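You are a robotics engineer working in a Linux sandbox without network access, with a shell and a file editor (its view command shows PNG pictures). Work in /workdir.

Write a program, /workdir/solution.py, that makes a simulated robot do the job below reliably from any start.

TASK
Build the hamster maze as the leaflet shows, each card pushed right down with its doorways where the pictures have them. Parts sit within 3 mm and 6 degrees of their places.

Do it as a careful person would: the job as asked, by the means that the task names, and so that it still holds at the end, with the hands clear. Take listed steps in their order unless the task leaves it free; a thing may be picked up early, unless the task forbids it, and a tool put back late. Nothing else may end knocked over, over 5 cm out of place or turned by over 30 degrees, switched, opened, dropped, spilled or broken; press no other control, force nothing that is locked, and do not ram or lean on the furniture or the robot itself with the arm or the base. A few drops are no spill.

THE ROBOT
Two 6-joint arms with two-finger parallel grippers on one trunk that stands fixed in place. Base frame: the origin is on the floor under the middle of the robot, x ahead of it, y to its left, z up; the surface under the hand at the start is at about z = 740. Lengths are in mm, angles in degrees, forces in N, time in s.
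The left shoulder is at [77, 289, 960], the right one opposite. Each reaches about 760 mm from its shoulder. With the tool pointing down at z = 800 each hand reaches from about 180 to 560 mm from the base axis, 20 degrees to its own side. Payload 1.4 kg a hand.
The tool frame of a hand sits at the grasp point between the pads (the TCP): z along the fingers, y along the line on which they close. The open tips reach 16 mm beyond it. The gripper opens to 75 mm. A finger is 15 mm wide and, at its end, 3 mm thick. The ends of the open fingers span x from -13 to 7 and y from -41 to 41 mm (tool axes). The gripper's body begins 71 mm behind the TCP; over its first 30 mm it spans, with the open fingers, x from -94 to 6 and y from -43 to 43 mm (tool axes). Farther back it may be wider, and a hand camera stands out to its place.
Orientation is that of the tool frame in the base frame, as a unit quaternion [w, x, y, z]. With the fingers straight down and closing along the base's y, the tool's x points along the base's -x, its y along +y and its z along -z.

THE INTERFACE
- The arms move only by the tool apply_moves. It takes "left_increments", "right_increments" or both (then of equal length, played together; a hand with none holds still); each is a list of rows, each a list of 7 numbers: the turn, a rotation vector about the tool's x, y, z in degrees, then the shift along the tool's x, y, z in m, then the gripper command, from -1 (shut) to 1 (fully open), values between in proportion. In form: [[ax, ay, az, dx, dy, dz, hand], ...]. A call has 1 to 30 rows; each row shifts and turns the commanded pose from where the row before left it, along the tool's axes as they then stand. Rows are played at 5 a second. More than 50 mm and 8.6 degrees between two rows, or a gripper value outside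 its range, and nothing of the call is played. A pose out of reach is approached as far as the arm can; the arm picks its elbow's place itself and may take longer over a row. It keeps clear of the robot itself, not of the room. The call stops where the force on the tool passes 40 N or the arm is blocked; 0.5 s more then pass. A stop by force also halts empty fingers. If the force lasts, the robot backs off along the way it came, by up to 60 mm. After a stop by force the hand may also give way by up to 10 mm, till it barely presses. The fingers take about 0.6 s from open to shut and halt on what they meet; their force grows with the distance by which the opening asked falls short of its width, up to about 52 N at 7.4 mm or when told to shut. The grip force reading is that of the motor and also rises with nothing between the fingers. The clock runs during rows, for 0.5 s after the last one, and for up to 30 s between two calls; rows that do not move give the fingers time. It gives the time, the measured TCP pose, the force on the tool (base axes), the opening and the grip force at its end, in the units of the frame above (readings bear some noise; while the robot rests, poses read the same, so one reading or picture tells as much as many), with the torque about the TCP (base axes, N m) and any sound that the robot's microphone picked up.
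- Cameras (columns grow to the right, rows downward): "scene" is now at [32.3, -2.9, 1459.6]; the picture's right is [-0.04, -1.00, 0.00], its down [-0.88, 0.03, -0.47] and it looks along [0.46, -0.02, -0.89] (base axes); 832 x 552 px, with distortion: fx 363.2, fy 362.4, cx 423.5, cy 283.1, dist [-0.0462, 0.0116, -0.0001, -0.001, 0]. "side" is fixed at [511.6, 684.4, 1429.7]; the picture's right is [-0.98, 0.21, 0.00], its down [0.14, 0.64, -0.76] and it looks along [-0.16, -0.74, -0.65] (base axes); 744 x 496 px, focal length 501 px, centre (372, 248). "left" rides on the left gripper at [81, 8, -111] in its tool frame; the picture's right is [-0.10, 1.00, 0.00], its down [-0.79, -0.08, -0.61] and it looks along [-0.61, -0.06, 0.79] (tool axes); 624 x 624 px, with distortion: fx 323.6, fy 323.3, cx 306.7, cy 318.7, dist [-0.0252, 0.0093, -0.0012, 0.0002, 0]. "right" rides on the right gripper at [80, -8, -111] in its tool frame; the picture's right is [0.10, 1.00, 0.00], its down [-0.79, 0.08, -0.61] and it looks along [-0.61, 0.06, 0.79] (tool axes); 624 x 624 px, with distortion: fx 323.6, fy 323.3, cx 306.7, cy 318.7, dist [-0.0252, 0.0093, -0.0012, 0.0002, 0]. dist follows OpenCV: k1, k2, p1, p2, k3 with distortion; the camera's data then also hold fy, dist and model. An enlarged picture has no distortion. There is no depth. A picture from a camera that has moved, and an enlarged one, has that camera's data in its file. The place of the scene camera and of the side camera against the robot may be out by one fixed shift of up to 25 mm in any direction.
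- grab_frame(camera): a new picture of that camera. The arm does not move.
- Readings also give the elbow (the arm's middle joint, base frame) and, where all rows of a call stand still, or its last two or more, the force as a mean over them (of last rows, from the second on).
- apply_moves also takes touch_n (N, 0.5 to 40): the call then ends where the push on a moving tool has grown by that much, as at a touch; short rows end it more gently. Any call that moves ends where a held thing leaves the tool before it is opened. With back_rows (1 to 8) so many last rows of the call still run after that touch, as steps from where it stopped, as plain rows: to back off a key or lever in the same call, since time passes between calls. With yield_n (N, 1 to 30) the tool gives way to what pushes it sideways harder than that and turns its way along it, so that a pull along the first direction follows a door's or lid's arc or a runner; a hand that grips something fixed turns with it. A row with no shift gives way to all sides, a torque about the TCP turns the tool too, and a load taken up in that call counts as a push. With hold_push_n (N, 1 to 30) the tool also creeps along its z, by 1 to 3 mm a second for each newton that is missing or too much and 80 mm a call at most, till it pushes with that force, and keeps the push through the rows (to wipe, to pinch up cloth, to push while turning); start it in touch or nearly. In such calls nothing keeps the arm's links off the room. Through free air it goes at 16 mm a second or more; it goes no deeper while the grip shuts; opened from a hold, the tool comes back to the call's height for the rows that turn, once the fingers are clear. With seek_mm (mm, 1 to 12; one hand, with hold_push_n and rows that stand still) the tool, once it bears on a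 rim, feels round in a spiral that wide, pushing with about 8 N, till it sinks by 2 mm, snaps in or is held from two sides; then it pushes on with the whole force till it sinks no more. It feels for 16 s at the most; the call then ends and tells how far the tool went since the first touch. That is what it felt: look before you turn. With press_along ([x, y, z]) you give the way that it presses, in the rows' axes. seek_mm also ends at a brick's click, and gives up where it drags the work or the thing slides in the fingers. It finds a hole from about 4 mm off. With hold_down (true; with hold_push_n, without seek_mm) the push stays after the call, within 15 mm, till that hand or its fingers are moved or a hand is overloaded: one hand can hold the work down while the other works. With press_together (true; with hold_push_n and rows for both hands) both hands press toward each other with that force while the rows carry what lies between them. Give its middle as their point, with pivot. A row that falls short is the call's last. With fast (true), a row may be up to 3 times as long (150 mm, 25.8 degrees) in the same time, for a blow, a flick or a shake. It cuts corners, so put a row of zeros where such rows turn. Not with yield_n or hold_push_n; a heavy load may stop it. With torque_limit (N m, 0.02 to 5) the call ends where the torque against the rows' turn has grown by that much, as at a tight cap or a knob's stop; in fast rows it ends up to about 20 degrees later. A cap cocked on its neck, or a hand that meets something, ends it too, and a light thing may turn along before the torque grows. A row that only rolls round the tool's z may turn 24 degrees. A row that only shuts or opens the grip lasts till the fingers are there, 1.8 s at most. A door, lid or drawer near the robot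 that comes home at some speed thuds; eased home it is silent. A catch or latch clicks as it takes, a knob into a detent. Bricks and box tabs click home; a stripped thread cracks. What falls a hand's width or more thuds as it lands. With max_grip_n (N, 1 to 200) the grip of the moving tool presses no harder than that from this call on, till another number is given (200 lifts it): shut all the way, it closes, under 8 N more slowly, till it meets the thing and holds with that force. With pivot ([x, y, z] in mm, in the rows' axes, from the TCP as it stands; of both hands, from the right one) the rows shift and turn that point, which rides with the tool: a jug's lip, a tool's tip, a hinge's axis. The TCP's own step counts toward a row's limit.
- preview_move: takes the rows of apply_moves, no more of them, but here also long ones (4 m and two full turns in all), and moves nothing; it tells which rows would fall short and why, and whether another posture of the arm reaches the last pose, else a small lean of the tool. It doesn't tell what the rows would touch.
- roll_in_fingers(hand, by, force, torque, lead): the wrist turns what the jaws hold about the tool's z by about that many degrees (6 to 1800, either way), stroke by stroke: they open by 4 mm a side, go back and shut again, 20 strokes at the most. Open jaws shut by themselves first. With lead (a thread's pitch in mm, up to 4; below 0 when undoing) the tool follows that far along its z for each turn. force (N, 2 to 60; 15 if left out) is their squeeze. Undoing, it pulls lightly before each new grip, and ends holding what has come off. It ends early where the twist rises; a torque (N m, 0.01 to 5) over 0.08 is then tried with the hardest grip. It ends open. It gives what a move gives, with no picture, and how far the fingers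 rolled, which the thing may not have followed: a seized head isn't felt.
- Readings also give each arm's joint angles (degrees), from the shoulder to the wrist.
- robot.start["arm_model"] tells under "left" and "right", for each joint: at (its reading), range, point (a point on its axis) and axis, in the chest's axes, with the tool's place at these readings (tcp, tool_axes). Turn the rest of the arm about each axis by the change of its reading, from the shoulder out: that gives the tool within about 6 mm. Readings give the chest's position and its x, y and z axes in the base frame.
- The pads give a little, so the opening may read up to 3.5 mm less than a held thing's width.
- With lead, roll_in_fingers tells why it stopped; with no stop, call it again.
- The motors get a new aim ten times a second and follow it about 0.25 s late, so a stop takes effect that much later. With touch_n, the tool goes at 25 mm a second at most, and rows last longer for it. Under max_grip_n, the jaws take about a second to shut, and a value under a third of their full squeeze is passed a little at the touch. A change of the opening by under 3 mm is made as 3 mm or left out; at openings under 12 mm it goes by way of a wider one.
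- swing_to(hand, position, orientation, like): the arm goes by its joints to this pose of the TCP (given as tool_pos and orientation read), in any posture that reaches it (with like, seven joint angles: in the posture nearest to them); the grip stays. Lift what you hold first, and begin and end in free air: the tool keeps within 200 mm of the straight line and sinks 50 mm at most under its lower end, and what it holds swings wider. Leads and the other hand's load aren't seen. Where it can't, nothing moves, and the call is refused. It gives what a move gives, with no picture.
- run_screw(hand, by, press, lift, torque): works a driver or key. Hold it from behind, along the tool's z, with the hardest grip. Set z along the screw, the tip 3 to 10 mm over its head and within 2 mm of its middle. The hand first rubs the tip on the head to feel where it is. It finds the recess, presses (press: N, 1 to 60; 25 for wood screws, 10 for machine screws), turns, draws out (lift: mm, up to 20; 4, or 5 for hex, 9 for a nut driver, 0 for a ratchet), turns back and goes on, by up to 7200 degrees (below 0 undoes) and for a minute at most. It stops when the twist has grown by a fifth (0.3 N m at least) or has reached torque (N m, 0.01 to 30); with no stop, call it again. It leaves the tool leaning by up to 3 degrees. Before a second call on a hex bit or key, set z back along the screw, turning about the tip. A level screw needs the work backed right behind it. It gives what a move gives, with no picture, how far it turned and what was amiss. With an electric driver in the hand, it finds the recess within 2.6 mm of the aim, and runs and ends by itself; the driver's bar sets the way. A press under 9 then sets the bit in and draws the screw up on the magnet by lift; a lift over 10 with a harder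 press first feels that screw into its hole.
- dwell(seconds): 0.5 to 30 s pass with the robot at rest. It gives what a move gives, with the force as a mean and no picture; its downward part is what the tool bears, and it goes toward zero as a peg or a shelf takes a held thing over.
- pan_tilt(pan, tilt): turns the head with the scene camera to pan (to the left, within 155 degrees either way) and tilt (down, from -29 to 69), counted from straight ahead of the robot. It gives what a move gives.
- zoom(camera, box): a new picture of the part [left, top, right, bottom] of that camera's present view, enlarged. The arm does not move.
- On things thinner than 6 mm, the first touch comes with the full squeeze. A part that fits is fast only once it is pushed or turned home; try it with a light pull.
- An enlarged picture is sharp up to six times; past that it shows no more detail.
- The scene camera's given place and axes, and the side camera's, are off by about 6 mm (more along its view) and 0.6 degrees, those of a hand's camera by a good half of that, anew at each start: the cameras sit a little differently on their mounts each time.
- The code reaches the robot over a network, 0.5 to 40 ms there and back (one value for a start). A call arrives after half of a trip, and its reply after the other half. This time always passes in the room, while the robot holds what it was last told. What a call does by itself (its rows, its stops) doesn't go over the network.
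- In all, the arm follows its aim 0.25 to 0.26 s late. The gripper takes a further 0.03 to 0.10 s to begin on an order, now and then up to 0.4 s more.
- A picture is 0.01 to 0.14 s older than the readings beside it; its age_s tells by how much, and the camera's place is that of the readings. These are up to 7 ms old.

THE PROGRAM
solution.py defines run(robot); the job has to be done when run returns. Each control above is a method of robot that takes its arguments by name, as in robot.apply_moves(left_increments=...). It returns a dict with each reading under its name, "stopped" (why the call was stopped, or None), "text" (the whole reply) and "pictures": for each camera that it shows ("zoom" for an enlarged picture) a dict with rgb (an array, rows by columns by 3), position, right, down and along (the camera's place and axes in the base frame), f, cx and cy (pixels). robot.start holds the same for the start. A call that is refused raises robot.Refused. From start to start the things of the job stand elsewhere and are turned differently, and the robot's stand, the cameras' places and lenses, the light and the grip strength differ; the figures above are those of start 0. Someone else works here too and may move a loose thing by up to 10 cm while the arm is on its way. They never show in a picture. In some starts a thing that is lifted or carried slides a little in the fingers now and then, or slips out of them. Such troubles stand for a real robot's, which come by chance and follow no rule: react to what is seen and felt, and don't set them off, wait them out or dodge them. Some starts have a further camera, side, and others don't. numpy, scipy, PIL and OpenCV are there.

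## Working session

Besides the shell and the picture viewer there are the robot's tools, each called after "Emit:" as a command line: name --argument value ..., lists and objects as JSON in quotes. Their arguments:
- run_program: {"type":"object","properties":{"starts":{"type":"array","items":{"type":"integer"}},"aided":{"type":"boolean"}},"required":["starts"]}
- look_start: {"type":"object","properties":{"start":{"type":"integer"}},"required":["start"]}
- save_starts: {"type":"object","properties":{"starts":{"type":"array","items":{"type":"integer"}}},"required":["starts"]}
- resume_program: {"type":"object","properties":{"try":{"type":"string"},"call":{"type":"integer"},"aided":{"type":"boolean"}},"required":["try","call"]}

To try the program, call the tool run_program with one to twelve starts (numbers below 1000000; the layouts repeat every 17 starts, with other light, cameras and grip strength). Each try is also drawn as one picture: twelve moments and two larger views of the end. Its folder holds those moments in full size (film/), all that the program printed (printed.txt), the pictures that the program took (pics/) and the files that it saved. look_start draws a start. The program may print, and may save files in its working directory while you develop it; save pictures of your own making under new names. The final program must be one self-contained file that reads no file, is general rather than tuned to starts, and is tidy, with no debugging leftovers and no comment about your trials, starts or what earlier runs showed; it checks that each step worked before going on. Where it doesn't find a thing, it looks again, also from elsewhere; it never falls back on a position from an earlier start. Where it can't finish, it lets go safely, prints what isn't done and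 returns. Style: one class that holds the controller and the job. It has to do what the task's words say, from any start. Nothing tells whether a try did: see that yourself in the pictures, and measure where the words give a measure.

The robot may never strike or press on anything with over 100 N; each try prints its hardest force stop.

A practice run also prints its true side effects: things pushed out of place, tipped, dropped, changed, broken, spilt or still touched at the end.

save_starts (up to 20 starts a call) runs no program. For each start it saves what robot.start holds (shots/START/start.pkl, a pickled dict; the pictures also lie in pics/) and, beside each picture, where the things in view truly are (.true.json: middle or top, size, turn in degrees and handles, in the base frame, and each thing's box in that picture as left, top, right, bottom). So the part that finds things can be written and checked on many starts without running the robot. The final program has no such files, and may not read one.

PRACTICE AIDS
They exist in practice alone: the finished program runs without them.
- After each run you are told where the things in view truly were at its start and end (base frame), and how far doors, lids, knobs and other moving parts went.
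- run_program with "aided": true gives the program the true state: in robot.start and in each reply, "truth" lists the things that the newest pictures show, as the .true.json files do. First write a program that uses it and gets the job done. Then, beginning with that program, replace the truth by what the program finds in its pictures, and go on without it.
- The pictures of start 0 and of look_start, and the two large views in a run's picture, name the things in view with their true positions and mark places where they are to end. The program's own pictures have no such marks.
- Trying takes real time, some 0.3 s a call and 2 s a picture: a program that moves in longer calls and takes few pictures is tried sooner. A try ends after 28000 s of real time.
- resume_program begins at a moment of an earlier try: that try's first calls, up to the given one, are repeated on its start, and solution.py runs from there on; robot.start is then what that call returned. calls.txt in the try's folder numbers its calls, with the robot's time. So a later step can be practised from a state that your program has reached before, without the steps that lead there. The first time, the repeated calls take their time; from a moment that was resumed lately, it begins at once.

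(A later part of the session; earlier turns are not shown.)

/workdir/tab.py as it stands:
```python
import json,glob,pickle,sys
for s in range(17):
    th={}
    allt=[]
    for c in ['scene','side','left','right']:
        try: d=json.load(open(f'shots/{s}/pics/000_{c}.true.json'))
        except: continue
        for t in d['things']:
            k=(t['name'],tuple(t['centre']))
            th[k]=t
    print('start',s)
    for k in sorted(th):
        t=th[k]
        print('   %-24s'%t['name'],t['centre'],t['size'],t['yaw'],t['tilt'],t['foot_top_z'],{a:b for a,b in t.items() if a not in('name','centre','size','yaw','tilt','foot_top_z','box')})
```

```bash
cd /workdir; cat src/g_see.py src/h_job.py src/y_run.py dev/hook.py dev/lib.py dev/t24.py dev/mk.py L
```

```text
    # ------------------------------------------------------------ seeing

    def picture(self, camera, box=None):
        if box is None:
            return make_view(self.robot.grab_frame(camera=camera)["pictures"][camera])
        return make_view(self.robot.zoom(camera=camera, box=[int(edge) for edge in box])["pictures"]["zoom"])

    def robot_shape(self):
        """The arms, hands and platform in the kit's frame."""
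        bodies = [moved(self.arms[0].base, shape([PLATFORM]))]
        for arm in self.arms:
            true = arm.joints + joint_errors(arm, arm.joints, arm.errors)
            bodies += [moved(arm_mount(arm, arm.errors), arm_shape(arm.hand, true)), moved(tool_at(arm), hand_shape(arm.width))]
        return joined(bodies)

    def find_mount(self, arm):
        """Where the hand's camera sits, from the outline of the open fingers in its pictures."""
        self.set_grip(arm, 75)
        start = self.robot.start
        given = inv(reading_pose(start, arm.hand)) @ make_view(start["pictures"][arm.hand]).camera
        views = [self.picture(arm.hand), make_view(start["pictures"][arm.hand])]
        for view in views:
            view.camera = np.eye(4)
        outline = moved(inv(given), finger_outline(arm.width))
        fit = max((fit_edges(views, outline, shift(z=depth), [2, 2, 5, 0.3, 0.3, 0.3], [14, 10, 7, 5, 3, 2, 2])
                   for depth in (0, -6, 6)), key=lambda fit: fit.share + 0.05 * (fit.pose[2, 3] == fit.step[2]))
        self.log("mount", arm.hand, fit.share, fit.step)  #D
        arm.mount = given @ inv(fit.pose)

    def find_kit(self):
        """Find the board and the leaflet with the head's camera."""
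        for arm in self.arms:
            arm.base = np.eye(4)
        kit = joined([self.maze, self.board] + [moved(part.pose, part.shape) for part in self.parts if not part.loose])
        for pan, tilt in ((3, 58), (20, 52), (-15, 52), (3, 68), (45, 50), (-45, 50)):
            self.robot.pan_tilt(pan=pan, tilt=tilt)
            self.robot.dwell(seconds=0.5)
            view = self.picture("scene")
            view.screen = self.robot_shape()
            fit = max((fit_edges([view], kit, shift(z=z) @ start, [20, 20, 15, 1, 1, 2], [12, 8, 6, 4, 3, 2, 2])
                       for z in (0, 15) for start in board_poses(view, 757)), key=lambda fit: fit.share)
            self.log("kit", fit.share, fit.pose[:3, 3], turn_vector(fit.pose))  #D
            if fit.share > 0.6 and fit.count > 300:
                break
        else:
            raise self.Setback("the kit is not to be seen")
        level = pose(fit.pose[:3, 3]) @ spin(2, heading(fit.pose))
        for arm in self.arms:
            arm.base = inv(level)
        self.head_error = level @ inv(fit.pose)
        view.camera, view.screen = inv(fit.pose) @ view.camera, joined([self.robot_shape(), kit])
        trials = [shift(x, y, TABLE) @ spin(2, angle)
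                  for x in range(150, 300, 8) for y in range(-200, 201, 8) for angle in range(-18, 19, 3)]
        leaflet = search(view, leaflet_shape(), shift(200, 0, TABLE), trials, np.array([8, 8, 0.3, 0.1, 0.1, 2]), 4, enough=0.85)
        self.log("leaflet", leaflet.share, leaflet.pose[:3, 3], heading(leaflet.pose))  #D
        stands = [leaflet.pose] if leaflet.share > 0.55 else [shift(165, y, TABLE) for y in (-200, 200)]
        self.room = joined([moved(frame, leaflet_shape()) for frame in stands] + [moved(inv(level), shape([PLATFORM]))])
        self.room = Bag(**{**vars(shape()), **{key: vars(self.room)[key] for key in ("middles", "axes", "halves")}})

    def look(self, arm, free=True):
        """A picture from a hand, with the camera's place corrected by the kit's edges; the arm's model learns from it."""
        doubt = np.sqrt(np.diag(foresee(arm)))
        tool, view = tool_at(arm), self.picture(arm.hand)
        view.given, view.camera = view.camera, tool @ arm.mount
        kit = self.landmarks(arm)
        view.screen = moved(tool, joined([hand_shape(arm.width)] + ([moved(arm.hold, arm.held.shape)] if arm.held else [])))
        spread = np.repeat([2 + 2 * doubt[:3].max(), 0.6 + 2 * doubt[3:].max()], 3)
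        fit = None
        if doubt[3:].max() < 0.8:
            fit = fit_edges([view], kit, np.eye(4), spread, [10, 6, 4, 3, 2, 2], tool[:3, 3])
        if fit is None or fit.share < 0.6:
            span = np.clip(3 * doubt[3:].max(), 2.5, 8)
            eye, turns = view.camera, np.linspace(-span, span, 13)
            trials = [eye @ nudge(np.array([0, 0, 0, *angles])) @ inv(eye)
                      for angles in itertools.product(turns, turns, turns[::2])]
            fits = [search(view, kit, np.eye(4), trials, np.maximum(spread, [8, 8, 8, 2, 2, 2]), 5, tool[:3, 3], 0.65, 6), fit]
            fit = max((fit for fit in fits if fit), key=lambda fit: fit.share)
        view.sure = fit.share > 0.5 and fit.count > 80
        found = inv(fit.pose) @ tool
        self.log("look", arm.hand, round(fit.share, 2), int(fit.count), gap(tool, found), fit.doubt[[0, 1, 2, 5]])  #D
        if view.sure:
            learn(arm, found, np.repeat([0.1 + 2 * fit.doubt[:3].max(), 0.03 + 2 * fit.doubt[3:].max()], 3))
            view.camera, view.screen = found @ arm.mount, moved(inv(fit.pose), view.screen)
        view.tool = view.camera @ inv(arm.mount)
        self.keep(arm, view)  #D
        return view

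    def landmarks(self, arm):
        """What a hand's camera steers by: all that stands still, with the edges of what stands exactly."""
        exact = [self.maze, self.board] + [moved(part.pose, part.shape) for part in self.parts
                                           if not part.loose and not part.done and part is not arm.held]
        whole = self.scenery(arm.held)
        return Bag(**{**vars(joined(exact)), **{key: vars(whole)[key] for key in ("middles", "axes", "halves")}})

    def fit_part(self, arm, view, part, start, spread, reaches=(6, 4, 3, 2, 2)):
        view.screen = joined([moved(view.tool, hand_shape(arm.width)), self.scenery(part)])
        return fit_edges([view], part.shape, start, spread, reaches, corners_of(part.shape).mean((0, 1)))

    # ------------------------------------------------------------ handling

    def plan(self, part):
        """The best hand and grasp that take a part from where it is to its goal."""
        relief, best = relief_of(self.scenery(part)), []
        for arm in self.arms:
            picks = grasp_costs(arm, relief, part.pose @ part.twins, part.grasps, 4, 35)
            places = grasp_costs(arm, relief, part.goal @ part.twins, part.grasps, 1.5, OVER_WALLS)
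            costs = picks.min(0) + places.min(0) + [grasp.cost for grasp in part.grasps]
            k = costs.argmin()
            best.append(Bag(cost=costs[k], arm=arm, grasp=part.grasps[k], twin=part.twins[picks[:, k].argmin()],
                            goal=part.goal @ part.twins[places[:, k].argmin()]))
        self.log("plan", part.name, [(round(b.cost, 1), b.grasp.tool[:3, 3], b.grasp.tool[:3, 2]) for b in best])  #D
        return min(best, key=lambda move: move.cost)

    def pick(self, part, move):
        arm, grasp = move.arm, move.grasp
        self.park(self.arms[arm is self.arms[0]])
        part.pose = part.pose @ move.twin
        self.set_grip(arm, grasp.width + 20)
        target = part.pose @ grasp.tool
        self.travel(arm, joints_for(arm, shift(z=45) @ target)[0])
        self.look(arm)
        self.stroke(arm, shift(z=28) @ target)
        view = self.look(arm)
        fit = self.fit_part(arm, view, part, part.pose, [1, 0.5, 0.2, 2, 0.1, 0.2])
        self.log("standing", round(fit.share, 2), int(fit.count), fit.step, fit.doubt)  #D
        self.settle(arm, shift(z=28) @ target, pose(FINGERTIP), np.array([2, 1, 4, 1.5, 2, 1]))
        self.stroke(arm, target)
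        self.look(arm)
        self.settle(arm, target, pose(FINGERTIP), np.array([1.5, 0.7, 1.5, 1, 2, 0.7]))
        self.set_grip(arm, 0, max_grip_n=part.squeeze)
        self.log("width", arm.width)  #D
        view = self.look(arm)
        fit = self.fit_part(arm, view, part, part.pose, [1, 0.5, 0.2, 2, 0.1, 0.5])
        self.log("gripped", round(fit.share, 2), int(fit.count), fit.step, gap(grasp.tool, inv(fit.pose) @ view.tool))  #D
        miss = gap(grasp.tool, inv(fit.pose) @ view.tool) * [1, 0, 1, 0, 1, 0]
        arm.held, arm.hold = part, inv(grasp.tool @ nudge(miss))
        self.stroke(arm, shift(z=35) @ tool_at(arm), free=False)
        self.watch(arm)

    def watch(self, arm):
        """Look at the kit and at the part in the hand; gives the part's pose."""
        view, part = self.look(arm), arm.held
        fit = self.fit_part(arm, view, part, view.tool @ arm.hold, [0.5, 0.3, 0.5, 0.5, 0.3, 0.3])
        self.log("held", round(fit.share, 2), int(fit.count), fit.step, fit.doubt)  #D
        return view.tool @ arm.hold

    def misses(self, part, frame, goal):
        """How far each foot is from its goal, in the goal's axes."""
        return apply(inv(goal) @ frame, part.feet) - part.feet

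    def insert(self, arm, part, goal):
        def at(height):
            return shift(z=height) @ goal @ inv(arm.hold)
        self.travel(arm, joints_for(arm, at(OVER_WALLS + 6))[0])
        self.watch(arm)
        allowed = np.array([*part.slack * 0.45, 3, 1, 0.7, np.degrees(0.45 * part.slack[1] / part.feet[:, 0].max())])
        self.stroke(arm, at(part.rim + 8), 3)
        for attempt in range(12):
            for _ in range(3):
                miss = self.misses(part, self.watch(arm), goal)
                self.log("hover", miss[[0, 3]].ravel())  #D
                if (np.abs(miss[:, :2]) < 0.7 * part.slack).all():
                    break
                self.settle(arm, at(part.rim + 5), arm.hold, allowed)
            height = miss[:, 2].mean()
            while True:
                wanted = max(min(height, part.rim) - 12, -6)
                self.stroke(arm, at(wanted), 3, free=False)
                miss = self.misses(part, tool_at(arm) @ arm.hold, goal)
                self.log("down", round(wanted, 1), miss[[0, 3]].ravel())  #D
                height = miss[:, 2].mean()
                if height > wanted + 5 or height < 1:
                    break
            miss = self.misses(part, self.watch(arm), goal)
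            self.log("stuck?", miss[[0, 3]].ravel())  #D
            if miss[:, 2].mean() < 1.5:
                break
            self.stroke(arm, at(part.rim + 14), 4, free=False)
            self.stroke(arm, at(part.rim + 6), 3)
        self.log("ATTEMPTS", part.name, attempt + 1)  #D
        self.play(arm, [arm.joints], free=False)
        self.set_grip(arm, arm.width + 8)
        part.pose, part.done, arm.held = goal, True, None
        self.stroke(arm, shift(z=45) @ tool_at(arm), free=False)
        view = self.look(arm)
        fit = self.fit_part(arm, view, part, goal, [1, 1, 2, 2, 1, 1])
        self.log("placed", round(fit.share, 2), int(fit.count), fit.step, fit.doubt)  #D

    def build(self):
        for arm in self.arms:
            self.play(arm, list(np.linspace(arm.joints, PARKED, 14)[1:]))
            self.find_mount(arm)
        self.find_kit()
        for arm in self.arms:
            self.look(arm)
        for part in self.parts:
            move = self.plan(part)
            if move.cost == np.inf:
                continue
            self.pick(part, move)
            self.insert(move.arm, part, move.goal)
        for arm in self.arms:
            self.park(arm)


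def run(robot):
    MazeBuilder(robot).build()

import pickle,time,traceback,os
np.set_printoptions(precision=2,suppress=True,linewidth=220)
_F=open('log.txt','w');_K=[];_T=[];_t0=time.time()
def _log(self,*a): print('%4d'%getattr(self,'_n',0),*[round(float(x),2) if isinstance(x,(float,np.floating)) else x for x in a],flush=True,file=_F)
def _keep(self,arm,view):
    _K.append(dict(n=self._n,pic=self._p,hand=arm.hand,camera=view.camera,tool=view.tool,width=arm.width,held=arm.held and self.parts.index(arm.held) if False else next((i for i,p in enumerate(self.parts) if p is arm.held),None),hold=arm.hold,poses=[p.pose for p in self.parts],joints=arm.joints,errors=arm.errors,mount=arm.mount))
def _trace(self,arm,path,start,free,reply):
    _T.append(dict(n=self._n,hand=arm.hand,start=start,goal=path[-1],steps=len(path),end=arm.joints,aim=arm.aim,free=free,friction=arm.friction.copy(),F=reply[arm.hand+'_force']))
MazeBuilder.log=_log;MazeBuilder.keep=_keep;MazeBuilder.trace=_trace
class _Spy:
    def __init__(s,robot): s.r=robot;s.start=robot.start;s.Refused=robot.Refused;MazeBuilder._n=0;MazeBuilder._p=0
    def __getattr__(s,name):
        def call(**kw):
            r=getattr(s.r,name)(**kw);MazeBuilder._n+=1
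            if r['pictures']: MazeBuilder._p+=1
            snd=[l for l in r['text'].split('\n') if 'sound' in l or 'microphone' in l or 'left the' in l]
            if snd: print('SOUND',MazeBuilder._n,snd,file=_F)
            return r
        return call
_run=run
def run(robot):
    try: _run(_Spy(robot))
    except Exception: traceback.print_exc(file=__import__('sys').stdout)
    finally: pickle.dump((_K,_T),open('log.pkl','wb'));print('real',round(time.time()-_t0));print('\n'*0)
import glob,pickle,json,time,sys
_s=''.join(open(_f).read() for _f in sorted(glob.glob('/workdir/src/[a-y]*_*.py')));open('/tmp/all.py','w').write(_s);exec(compile(_s,'/tmp/all.py','exec'))
np.set_printoptions(precision=2,suppress=True,linewidth=190)
def loadpic(path):
    path=path.replace('.png','').replace('.json','')
    d=json.load(open(path+'.json'));d['rgb']=cv2.imread(path+'.png')[:,:,::-1].copy()
    return d
LAY=[(373,-40),(373,60),(473,10),(423,10),(373,-40),(473,60),(473,110),(423,10),(373,60),(523,-40),(373,110),(473,-40),(373,160),(423,60),(423,110),(423,160),(423,160)]
def overlay(view,body,frame,im=None,col=(255,0,255),k=1):
    if im is None: im=cv2.resize(view.rgb[:,:,::-1].astype(np.uint8),None,fx=k,fy=k,interpolation=cv2.INTER_CUBIC)
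    P,T=in_sight(view,body,frame,9999)
    if len(P):
      for a,b in zip(project(view,apply(frame,P-T*.7)),project(view,apply(frame,P+T*.7))): cv2.line(im,tuple((((a+.5)*k-.5)*16).astype(int)),tuple((((b+.5)*k-.5)*16).astype(int)),col,1,16,4)
    return im
def sheet(ims,n,path='/tmp/a.png',w=None):
    if w: ims=[cv2.resize(i,(w,round(w*ims[0].shape[0]/ims[0].shape[1])),interpolation=cv2.INTER_AREA) for i in ims]
    ims=list(ims)+[np.zeros_like(ims[0])]*(-len(ims)%n)
    cv2.imwrite(path,np.vstack([np.hstack(ims[i:i+n]) for i in range(0,len(ims),n)]))
def rpose(r,h):
    q=r[h+'_orientation'];return pose(r[h+'_tool_pos'],Rotation.from_quat([*q[1:],q[0]]).as_matrix())
def fullkit():
    L=[maze_shape(),board_shape()]
    for y,d in((190,(-93,31,93)),(252,(-93,-31,93))): L.append(moved(shift(15,y),card_shape(121,56,d,(-62,0,62))))
    for y,d in((-180,(-62,)),(-232,(-62,62)),(-284,(0,62))): L.append(moved(shift(35,y),card_shape(90,56,d,(),(-31,31))))
    for x in(0,75): L.append(moved(shift(x,-345)@spin(2,-90),card_shape(24,76)))
    L.append(moved(shift(100,345)@spin(2,-90),flag_shape()))
    return joined(L)
def coarse(v,K,F,pivot):
    eye=v.camera
    g=np.arange(-7.5,7.6,1.25)
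    tr=[eye@nudge(np.array([0,0,0,a,b,c]))@inv(eye)@F for a in g for b in g for c in np.arange(-6,6.1,2)]
    rk=rank_poses(v,K,F,tr,5);best=None;used=[]
    for T in rk:
        if any(np.abs(gap(T,U)[3:]).max()<1.5 for U in used): continue
        used.append(T)
        f=fit_edges([v],K,T,[15,15,15,3,3,3],[14,10,7,5,3,2,2],apply(inv(F),pivot),700)
        if best is None or f.share>best.share: best=f;best.n=len(used)
        if len(used)>=5 or best.share>.6: break
    return best
def load_data(run):
    D=pickle.load(open(run+'/data.pkl','rb'));fs=sorted(f for f in glob.glob(run+'/pics/*.png') if '/000_' not in f)
    n=int(run.split('start')[1]);cx,cy=LAY[n%17]
    for t in D['things']: t['p']=np.array(t['centre'])-[cx,cy,757]
    for v in D['views']:
        v['file']=fs[v['pic']-1]
    D['n']=n;D['room']=Bag(**D['room']);return D
def data_view(v):
    w=make_view(loadpic(v['file']));w.camera=v['camera'];w.screen=Bag(**v['screen']);return w
DATA=sorted(glob.glob('/workdir/runs/01[34]_start*'))
__name__='x';exec(open('/workdir/dev/t21.py').read())
def mk(cup):
    mid=np.array([0,0,11 if cup else 9.])
    if cup:
        core=np.array([(r*np.cos(a),r*np.sin(a),z) for r in(6,12) for a in np.arange(0,6.28,.785) for z in(4,11,19)])
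        rests=[np.eye(4),spin(0,180)]+[spin(2,y)@spin(0,a) for a in(88,45,135) for y in range(0,360,15)]
        twins=range(0,360,15);skin=np.array([(r*np.cos(a),r*np.sin(a),z) for r,z in((13.6,0),(14.8,1.5),(15,8),(15.25,14.5),(15.5,21),(14.2,22)) for a in np.arange(16)*np.pi/8])
    else:
        core=np.array([(x,y,z) for x in np.linspace(-19,19,9) for y in(-3.5,3.5) for z in(3,9,15)])
        rests=[spin(2,y)@spin(1,p)@spin(0,r) for p,rs in((0,(0,45,90,135,180)),(22,(0,90,-90,180)),(45,(0,90,-90,180)),(90,(0,))) for r in rs for y in range(0,180 if p==0 and r%180==0 else 360,12)]
        twins=(0,180);skin=np.array([(x,s*y,z) for x in np.linspace(-22,22,9) for s in(1,-1) for y,z in((5,0),(6,1.5),(6,8.5),(6,15.5),(4,18))])
    return Bag(skin=skin,shape=C if cup else H,middle=mid,core=core,rests=[r@pose(-mid) for r in rests],twins=np.array([spin(2,a) for a in twins]),paint=cup_purple if cup else hurdle_paint)
PC,PH=mk(True),mk(False)
KIT=fullkit()
def shrink(w,k):
    if k>=1: return w
    n=round(w.rgb.shape[0]*k);k=n/w.rgb.shape[0];w.rgb=cv2.resize(w.rgb,(n,n),interpolation=cv2.INTER_AREA);w.smooth=cv2.GaussianBlur(w.rgb,(0,0),.8);w.focal=w.focal*k;w.centre=(w.centre+.5)*k-.5;return w
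if __name__=='x' and len(sys.argv)>1:
  kinds=sys.argv[1].split(',');ims=[]
  for run in DATA:
    D=load_data(run);scen=joined([KIT,D['room']]);rel=relief_of(scen)
    w0=data_view(D['views'][0]);fix=inv(fit_edges([w0],KIT,np.eye(4),[5,5,5,1,1,1],[4,3,2,2]).pose)
    for v in D['views']:
        if v['kind'] in('zoom','tile'): v['camera']=fix@v['camera']
        if v['kind'] not in kinds: continue
        w=data_view(v);w.screen=joined([w.screen,solid(scen)]);t=D['things'][v['thing']];P=PC if 'cup' in t['name'] else PH
        if v['kind']=='handzoom': w=shrink(w,3/scale_at(w,t['p']))
        t0=time.time();paint=P.paint(w);S=sightings(w,paint,(t['p'][:2]-60).astype(int),(t['p'][:2]+60).astype(int),3)
        out=[]
        for p in S:
            f=locate(w,P,paint,p,rel)
            if f: out.append(f)
        if not out: print(D['n'],t['name'][:6],'none',len(S));continue
        out.sort(key=lambda f:size(apply(f.pose,P.middle)-t['p'])>12 )
        f=max([g for g in out if size(apply(g.pose,P.middle)-t['p'])<12] or out,key=lambda f:f.score)
        tilt=np.degrees(np.arccos(f.pose[2,2]));dy=(heading(f.pose)-t['yaw']+90)%180-90
        print(D['n'],t['name'][:6],'tilt %d/%.0f dyaw %.1f'%(t['tilt'],tilt,dy if P is PH else 0),apply(f.pose,P.middle)-t['p'],'sc %.2f sh %.2f cov %.2f n %d'%(f.score,f.share,f.cover,f.count),f.rivals,'others',[round(float(g.score),2) for g in out if size(apply(g.pose,P.middle)-t['p'])>12],'%.1fs'%(time.time()-t0),'BAD' if abs(tilt-t['tilt'])>8 else '')
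        k=3/scale_at(w,t['p']);im=overlay(w,P.shape,f.pose,k=k,col=(0,255,0));c=(project(w,t['p'])*k).astype(int);im=np.pad(im,((100,100),(100,100),(0,0)));ims.append(im[c[1]:c[1]+200,c[0]:c[0]+200])
  sheet([i for i in ims if i.shape[:2]==(200,200)],8)
import sys,subprocess
subprocess.run(['python3','/workdir/build.py'])
s=open('/workdir/solution.py').read()+''.join(open(f).read() for f in sys.argv[1:])
open('/workdir/solution.py','w').write(s);compile(s,'s','exec')
#!/bin/bash
# usage: ./L start  -> log of the newest run of that start
d=$(ls -d /workdir/runs/*_start$1 | tail -1); sed 's/array//g; s/np.float64//g; s/  */ /g; s/\[ /[/g; s/ \]/]/g' $d/log.txt
```

View /workdir/start0/pics/000_scene.png

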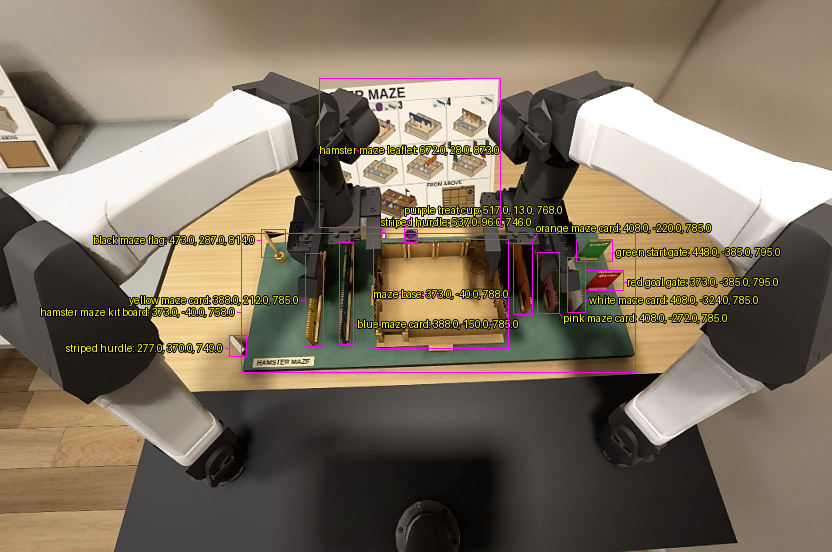

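```bash
cd /workdir; nproc; free -g | head -2; python3 tab.py | head -80; ls runs; cat dev/t15.py dev/t27.py dev/t21.py dev/data1.py
```

```text
2
               total        used        free      shared  buff/cache   available
Mem:               3           0           3           0           0           3
start 0
   black maze flag          [473.0, 287.0, 814.0] [44.0, 8.0, 115.0] -90.0 0 [757.0, 872.0] {}
   blue maze card           [388.0, 150.0, 785.0] [242.0, 4.0, 56.0] 0.0 0 [757.0, 813.0] {}
   green start gate         [448.0, -385.0, 795.0] [48.0, 4.0, 76.0] -90.0 0 [757.0, 833.0] {}
   hamster maze kit board   [373.0, -40.0, 758.0] [780.0, 300.0, 37.0] -90.0 0 [740.0, 777.0] {}
   hamster maze leaflet     [672.0, 28.0, 873.0] [420.0, 193.0, 265.0] -86.0 0 [740.0, 1005.0] {}
   maze base                [373.0, -40.0, 788.0] [254.0, 228.0, 62.0] -90.0 0 [757.0, 819.0] {}
   orange maze card         [408.0, -220.0, 785.0] [180.0, 4.0, 56.0] 0.0 0 [757.0, 813.0] {}
   pink maze card           [408.0, -272.0, 785.0] [180.0, 4.0, 56.0] 0.0 0 [757.0, 813.0] {}
   purple treat cup         [517.0, 13.0, 768.0] [31.0, 31.0, 22.0] -5.0 0 [757.0, 779.0] {}
   red goal gate            [373.0, -385.0, 795.0] [48.0, 4.0, 76.0] -90.0 0 [757.0, 833.0] {}
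   striped hurdle           [277.0, 370.0, 749.0] [44.0, 12.0, 18.0] 44.0 0 [740.0, 758.0] {}
   striped hurdle           [537.0, 96.0, 746.0] [44.0, 12.0, 18.0] 92.0 90 [740.0, 752.0] {}
   white maze card          [408.0, -324.0, 785.0] [180.0, 4.0, 56.0] 0.0 0 [757.0, 813.0] {}
   yellow maze card         [388.0, 212.0, 785.0] [242.0, 4.0, 56.0] 0.0 0 [757.0, 813.0] {}
start 1
   black maze flag          [473.0, 386.0, 814.0] [44.0, 8.0, 115.0] -90.0 1 [757.0, 872.0] {}
   blue maze card           [388.0, 250.0, 785.0] [242.0, 4.0, 56.0] 0.0 0 [757.0, 813.0] {}
   green start gate         [448.0, -285.0, 795.0] [48.0, 4.0, 76.0] -90.0 0 [757.0, 833.0] {}
   hamster maze kit board   [373.0, 60.0, 758.0] [780.0, 300.0, 37.0] -90.0 0 [740.0, 777.0] {}
   maze base                [373.0, 60.0, 788.0] [254.0, 228.0, 62.0] -90.0 0 [757.0, 819.0] {}
   orange maze card         [408.0, -120.0, 785.0] [180.0, 4.0, 56.0] 0.0 0 [757.0, 813.0] {}
   pink maze card           [408.0, -172.0, 785.0] [180.0, 4.0, 56.0] 0.0 0 [757.0, 813.0] {}
   purple treat cup         [424.0, 406.0, 768.0] [31.0, 31.0, 22.0] 125.0 0 [757.0, 779.0] {}
   red goal gate            [373.0, -285.0, 795.0] [48.0, 4.0, 76.0] -90.0 0 [757.0, 833.0] {}
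   striped hurdle           [361.0, 447.0, 766.0] [44.0, 12.0, 18.0] -127.0 0 [757.0, 775.0] {}
   striped hurdle           [499.0, 442.0, 766.0] [44.0, 12.0, 18.0] 37.0 0 [757.0, 775.0] {}
   white maze card          [408.0, -224.0, 785.0] [180.0, 4.0, 56.0] 0.0 0 [757.0, 813.0] {}
   yellow maze card         [388.0, 312.0, 785.0] [242.0, 4.0, 56.0] 0.0 0 [757.0, 813.0] {}
start 2
   black maze flag          [573.0, 337.0, 814.0] [44.0, 8.0, 115.0] -90.0 0 [757.0, 872.0] {}
   blue maze card           [488.0, 200.0, 785.0] [242.0, 4.0, 56.0] 0.0 0 [757.0, 813.0] {}
   green start gate         [548.0, -335.0, 795.0] [48.0, 4.0, 76.0] -90.0 0 [757.0, 833.0] {}
   hamster maze kit board   [473.0, 10.0, 758.0] [780.0, 300.0, 37.0] -90.0 0 [740.0, 777.0] {}
   maze base                [473.0, 10.0, 788.0] [254.0, 228.0, 62.0] -90.0 0 [757.0, 819.0] {}
   orange maze card         [508.0, -170.0, 785.0] [180.0, 4.0, 56.0] 0.0 0 [757.0, 813.0] {}
   pink maze card           [508.0, -222.0, 785.0] [180.0, 4.0, 56.0] 0.0 0 [757.0, 813.0] {}
   purple treat cup         [481.0, 395.0, 768.0] [31.0, 31.0, 22.0] 69.0 0 [757.0, 779.0] {}
   red goal gate            [473.0, -335.0, 795.0] [48.0, 4.0, 76.0] -90.0 0 [757.0, 833.0] {}
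   striped hurdle           [315.0, 241.0, 762.0] [44.0, 12.0, 18.0] 17.0 46 [739.0, 784.0] {}
   striped hurdle           [541.0, 393.0, 766.0] [44.0, 12.0, 18.0] -129.0 0 [757.0, 775.0] {}
   white maze card          [508.0, -274.0, 785.0] [180.0, 4.0, 56.0] 0.0 0 [757.0, 813.0] {}
   yellow maze card         [488.0, 262.0, 785.0] [242.0, 4.0, 56.0] 0.0 0 [757.0, 813.0] {}
start 3
   black maze flag          [523.0, 337.0, 814.0] [44.0, 8.0, 115.0] -90.0 0 [757.0, 872.0] {}
   blue maze card           [438.0, 200.0, 785.0] [242.0, 4.0, 56.0] 0.0 0 [757.0, 813.0] {}
   green start gate         [498.0, -335.0, 795.0] [48.0, 4.0, 76.0] -90.0 0 [757.0, 833.0] {}
   orange maze card         [458.0, -170.0, 785.0] [180.0, 4.0, 56.0] 0.0 0 [757.0, 813.0] {}
   pink maze card           [458.0, -222.0, 785.0] [180.0, 4.0, 56.0] 0.0 0 [757.0, 813.0] {}
   purple treat cup         [374.0, 418.0, 751.0] [31.0, 31.0, 22.0] 50.0 0 [740.0, 762.0] {}
   red goal gate            [423.0, -335.0, 795.0] [48.0, 4.0, 76.0] -90.0 0 [757.0, 833.0] {}
   striped hurdle           [283.0, 306.0, 766.0] [44.0, 12.0, 18.0] -61.0 0 [757.0, 775.0] {}
   striped hurdle           [413.0, 229.0, 766.0] [44.0, 12.0, 18.0] -27.0 0 [757.0, 775.0] {}
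   white maze card          [458.0, -274.0, 785.0] [180.0, 4.0, 56.0] 0.0 0 [757.0, 813.0] {}
   yellow maze card         [438.0, 262.0, 785.0] [242.0, 4.0, 56.0] 0.0 0 [757.0, 813.0] {}
start 4
   black maze flag          [473.0, 286.0, 814.0] [44.0, 8.0, 115.0] -90.0 1 [757.0, 872.0] {}
   blue maze card           [388.0, 150.0, 785.0] [242.0, 4.0, 56.0] 0.0 0 [757.0, 813.0] {}
   green start gate         [448.0, -385.0, 795.0] [48.0, 4.0, 76.0] -90.0 0 [757.0, 833.0] {}
   hamster maze kit board   [373.0, -40.0, 758.0] [780.0, 300.0, 37.0] -90.0 0 [740.0, 777.0] {}
   hamster maze leaflet     [655.0, 40.0, 873.0] [420.0, 193.0, 265.0] -93.0 0 [740.0, 1005.0] {}
   maze base                [373.0, -40.0, 788.0] [254.0, 228.0, 62.0] -90.0 0 [757.0, 819.0] {}
   orange maze card         [408.0, -220.0, 785.0] [180.0, 4.0, 56.0] 0.0 0 [757.0, 813.0] {}
   pink maze card           [408.0, -272.0, 785.0] [180.0, 4.0, 56.0] 0.0 0 [757.0, 813.0] {}
   purple treat cup         [372.0, 273.0, 768.0] [31.0, 31.0, 22.0] 89.0 0 [757.0, 779.0] {}
   red goal gate            [373.0, -385.0, 795.0] [48.0, 4.0, 76.0] -90.0 0 [757.0, 833.0] {}
   striped hurdle           [275.0, 342.0, 766.0] [44.0, 12.0, 18.0] 81.0 0 [757.0, 775.0] {}
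   striped hurdle           [416.0, 337.0, 766.0] [44.0, 12.0, 18.0] -152.0 0 [757.0, 775.0] {}
   white maze card          [408.0, -324.0, 785.0] [180.0, 4.0, 56.0] 0.0 0 [757.0, 813.0] {}
   yellow maze card         [388.0, 212.0, 785.0] [242.0, 4.0, 56.0] 0.0 0 [757.0, 813.0] {}
start 5
   black maze flag          [573.0, 387.0, 814.0] [44.0, 8.0, 115.0] -90.0 0 [757.0, 872.0] {}
   blue maze card           [488.0, 250.0, 785.0] [242.0, 4.0, 56.0] 0.0 0 [757.0, 813.0] {}
   green start gate         [548.0, -285.0, 795.0] [48.0, 4.0, 76.0] -90.0 0 [757.0, 833.0] {}
   orange maze card         [508.0, -120.0, 785.0] [180.0, 4.0, 56.0] 0.0 0 [757.0, 813.0] {}
   pink maze card           [508.0, -172.0, 785.0] [180.0, 4.0, 56.0] 0.0 0 [757.0, 813.0] {}
   purple treat cup         [561.0, 470.0, 751.0] [31.0, 31.0, 22.0] -175.0 0 [740.0, 762.0] {}
   red goal gate            [473.0, -285.0, 795.0] [48.0, 4.0, 76.0] -90.0 0 [757.0, 833.0] {}
   striped hurdle           [426.0, 378.0, 766.0] [44.0, 12.0, 18.0] -172.0 0 [757.0, 775.0] {}
   striped hurdle           [635.0, 414.0, 746.0] [44.0, 12.0, 18.0] 89.0 90 [740.0, 752.0] {}
002_start3
003_start3
004_start3
005_start3
006_start3
006_start7
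007_start3
007_start7
008_start3
009_start3
011_start1
012_start1
013_start17
013_start19
014_start20
014_start22
014_start23
014_start24
014_start25
014_start26
014_start27
014_start28
014_start29
014_start33
from lib import *
exec(open('hook.py').read().split('class _Spy')[0])
print(forward('left',PARKED),forward('right',PARKED)[:3,3])
class R: start=pickle.load(open('../shots/3/start.pkl','rb'))
for s in(0,7,2,9,12,6):
    t=time.time();b=MazeBuilder(R);print('layout',s,time.time()-t)
    for a in b.arms: a.base=inv(shift(*LAY[s],757))
    b.room=joined([moved(shift(200,0,TABLE),leaflet_shape()),moved(a.base,shape([PLATFORM]))])
    for p in b.parts:
        m=b.plan(p);p.pose=p.goal
    print(time.time()-t)
import sys;A=sys.argv[1:];sys.argv=sys.argv[:1]
exec(open('/workdir/dev/t24.py').read())
for run in DATA[int(A[0])::2]:
    D=load_data(run);scen=joined([KIT,D['room']]);rel=relief_of(scen)
    w0=data_view(D['views'][0]);fix=inv(fit_edges([w0],KIT,np.eye(4),[5,5,5,1,1,1],[4,3,2,2]).pose)
    for k,v in enumerate(D['views']):
        if v['kind']!='tile': continue
        v['camera']=fix@v['camera'];w=data_view(v);w.screen=joined([w.screen,solid(scen)]);out=[];t0=time.time()
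        for P in(PC,PH):
            paint=P.paint(w)
            for p in sightings(w,paint,(-260,-520),(270,520),5):
                f=locate(w,P,paint,p,rel)
                if not f: out.append('none%s'%p[:2]);continue
                m=apply(f.pose,P.middle);t=min((t for t in D['things'] if ('cup' in t['name'])==(P is PC)),key=lambda t:size(t['p']-m));d=size(t['p']-m)
                out.append('%s%s %.2f/%.2f/%.2f'%('C' if P is PC else 'H',' ok%.0f t%d/%d'%(d,t['tilt'],np.degrees(np.arccos(f.pose[2,2]))) if d<12 else ' FALSE(%d,%d)'%tuple(m[:2]),f.score,f.share,f.cover))
        print(D['n'],k,'%.0fs'%(time.time()-t0),' | '.join(out))
exec(open('/workdir/dev/lib.py').read())
H,C=hurdle_shape(),cup_shape()
def true_poses(t):
    cup='cup' in t['name'];c=shift(z=-11 if cup else -9);out=[]
    if t['tilt'] in(0,180): out=[spin(2,t['yaw'])@spin(0,t['tilt'])]
    elif t['tilt']==46: out=[spin(2,t['yaw'])@spin(1,s*46) for s in(1,-1)]
    elif cup: out=[spin(2,a)@spin(0,88) for a in range(0,360,15)]
    else: out=[spin(2,t['yaw'])@spin(0,s*90) for s in(1,-1)]
    return [pose(t['p'])@o@c for o in out]
if __name__=='__main__':
  ims=[]
  for n,i in((22,0),(24,1),(29,1),(27,0),(24,0),(24,2),(29,2),(22,2)):
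    D=load_data([r for r in DATA if r.endswith('t%d'%n)][0]);t=D['things'][i];B=C if 'cup' in t['name'] else H
    vs=[data_view(v) for v in D['views'] if v.get('thing')==i and v['kind'] in('handzoom',)]
    f=max((fit_edges(vs,B,T,[2,2,2,3,3,5],[25,15,10,6,4,3],(0,0,9)) for T in true_poses(t)),key=lambda f:f.share)
    print(n,f.share,f.step)
    im=overlay(vs[0],B,f.pose,k=1,col=(0,255,0));c=project(vs[0],apply(f.pose,[0,0,9])).astype(int);c=np.clip(c,200,424);ims.append(im[c[1]-200:c[1]+200,c[0]-200:c[0]+200])
  sheet(ims,4)

def _build(self):
    D=dict(views=[],things=[t for t in self.robot.start['truth'] if 'cup' in t['name'] or 'hurdle' in t['name']])
    def keep(kind,view,**k): D['views'].append(dict(kind=kind,pic=self._p,camera=view.camera,screen=vars(view.screen),**k))
    for arm in self.arms:
        self.play(arm, list(np.linspace(arm.joints, PARKED, 14)[1:]))
    arm=self.arms[0]
    self.find_mount(arm)
    self.find_kit()
    D['base']=arm.base;D['room']=vars(self.room)
    def head(box=None):
        v=self.picture('scene',box);v.camera=arm.base@self.head_error@v.camera;v.screen=self.robot_shape();return v
    whole=head();keep('whole',whole)
    for x in(-110,130):
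        for y in(260,-260):
            c=project(whole,[x,y,0]);c=np.clip(c,[139,92],[832-139,552-92]);keep('tile',head([c[0]-138,c[1]-92,c[0]+139,c[1]+92]))
    for i,t in enumerate(D['things']):
        p=apply(arm.base,t['centre']);c=np.clip(project(whole,p),[70,46],[832-70,552-46]);keep('zoom',head([c[0]-69,c[1]-46,c[0]+70,c[1]+46]),thing=i)
    self.look(arm)
    for i,t in enumerate(D['things']):
        p=apply(arm.base,t['centre']);sh=apply(arm.base,[60,300,0]);az=np.degrees(np.arctan2(*(p-sh)[1::-1]))
        best=None
        for roll in((-40,0,40)[i],0):
          for lean in (0,-15,-30,15):
            T=pose([p[0],p[1],125 if p[1]>300 and p[0]>30 else 90])@spin(2,az)@spin(1,lean)@spin(2,roll)@DOWN
            j,l=joints_for(arm,T)
            if l>8 and best is None and headroom(relief_of(self.scenery()),apply(T,np.vstack([finger_points(75),palm_points()])),12).min()>10: best=j
        if best is None: continue
        try: self.travel(arm,best)
        except self.Setback: continue
        v=self.look(arm);keep('hand',v,thing=i,sure=v.sure)
        c=np.clip(project(v,p),71,552);raw=self.picture('left',[*(c-70),*(c+70)])
        raw.camera=v.camera@inv(v.given)@raw.camera;keep('handzoom',raw,thing=i)
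    pickle.dump(D,open('data.pkl','wb'))
MazeBuilder.build=_buildTraceback (most recent call last):
  File "/workdir/tab.py", line 14, in <module>
    print('   %-24s'%t['name'],t['centre'],t['size'],t['yaw'],t['tilt'],t['foot_top_z'],{a:b for a,b in t.items() if a not in('name','centre','size','yaw','tilt','foot_top_z','box')})
    ~~~~~^^^^^^^^^^^^^^^^^^^^^^^^^^^^^^^^^^^^^^^^^^^^^^^^^^^^^^^^^^^^^^^^^^^^^^^^^^^^^^^^^^^^^^^^^^^^^^^^^^^^^^^^^^^^^^^^^^^^^^^^^^^^^^^^^^^^^^^^^^^^^^^^^^^^^^^^^^^^^^^^^^^^^^^^^^^^^^
BrokenPipeError: [Errno 32] Broken pipe
```

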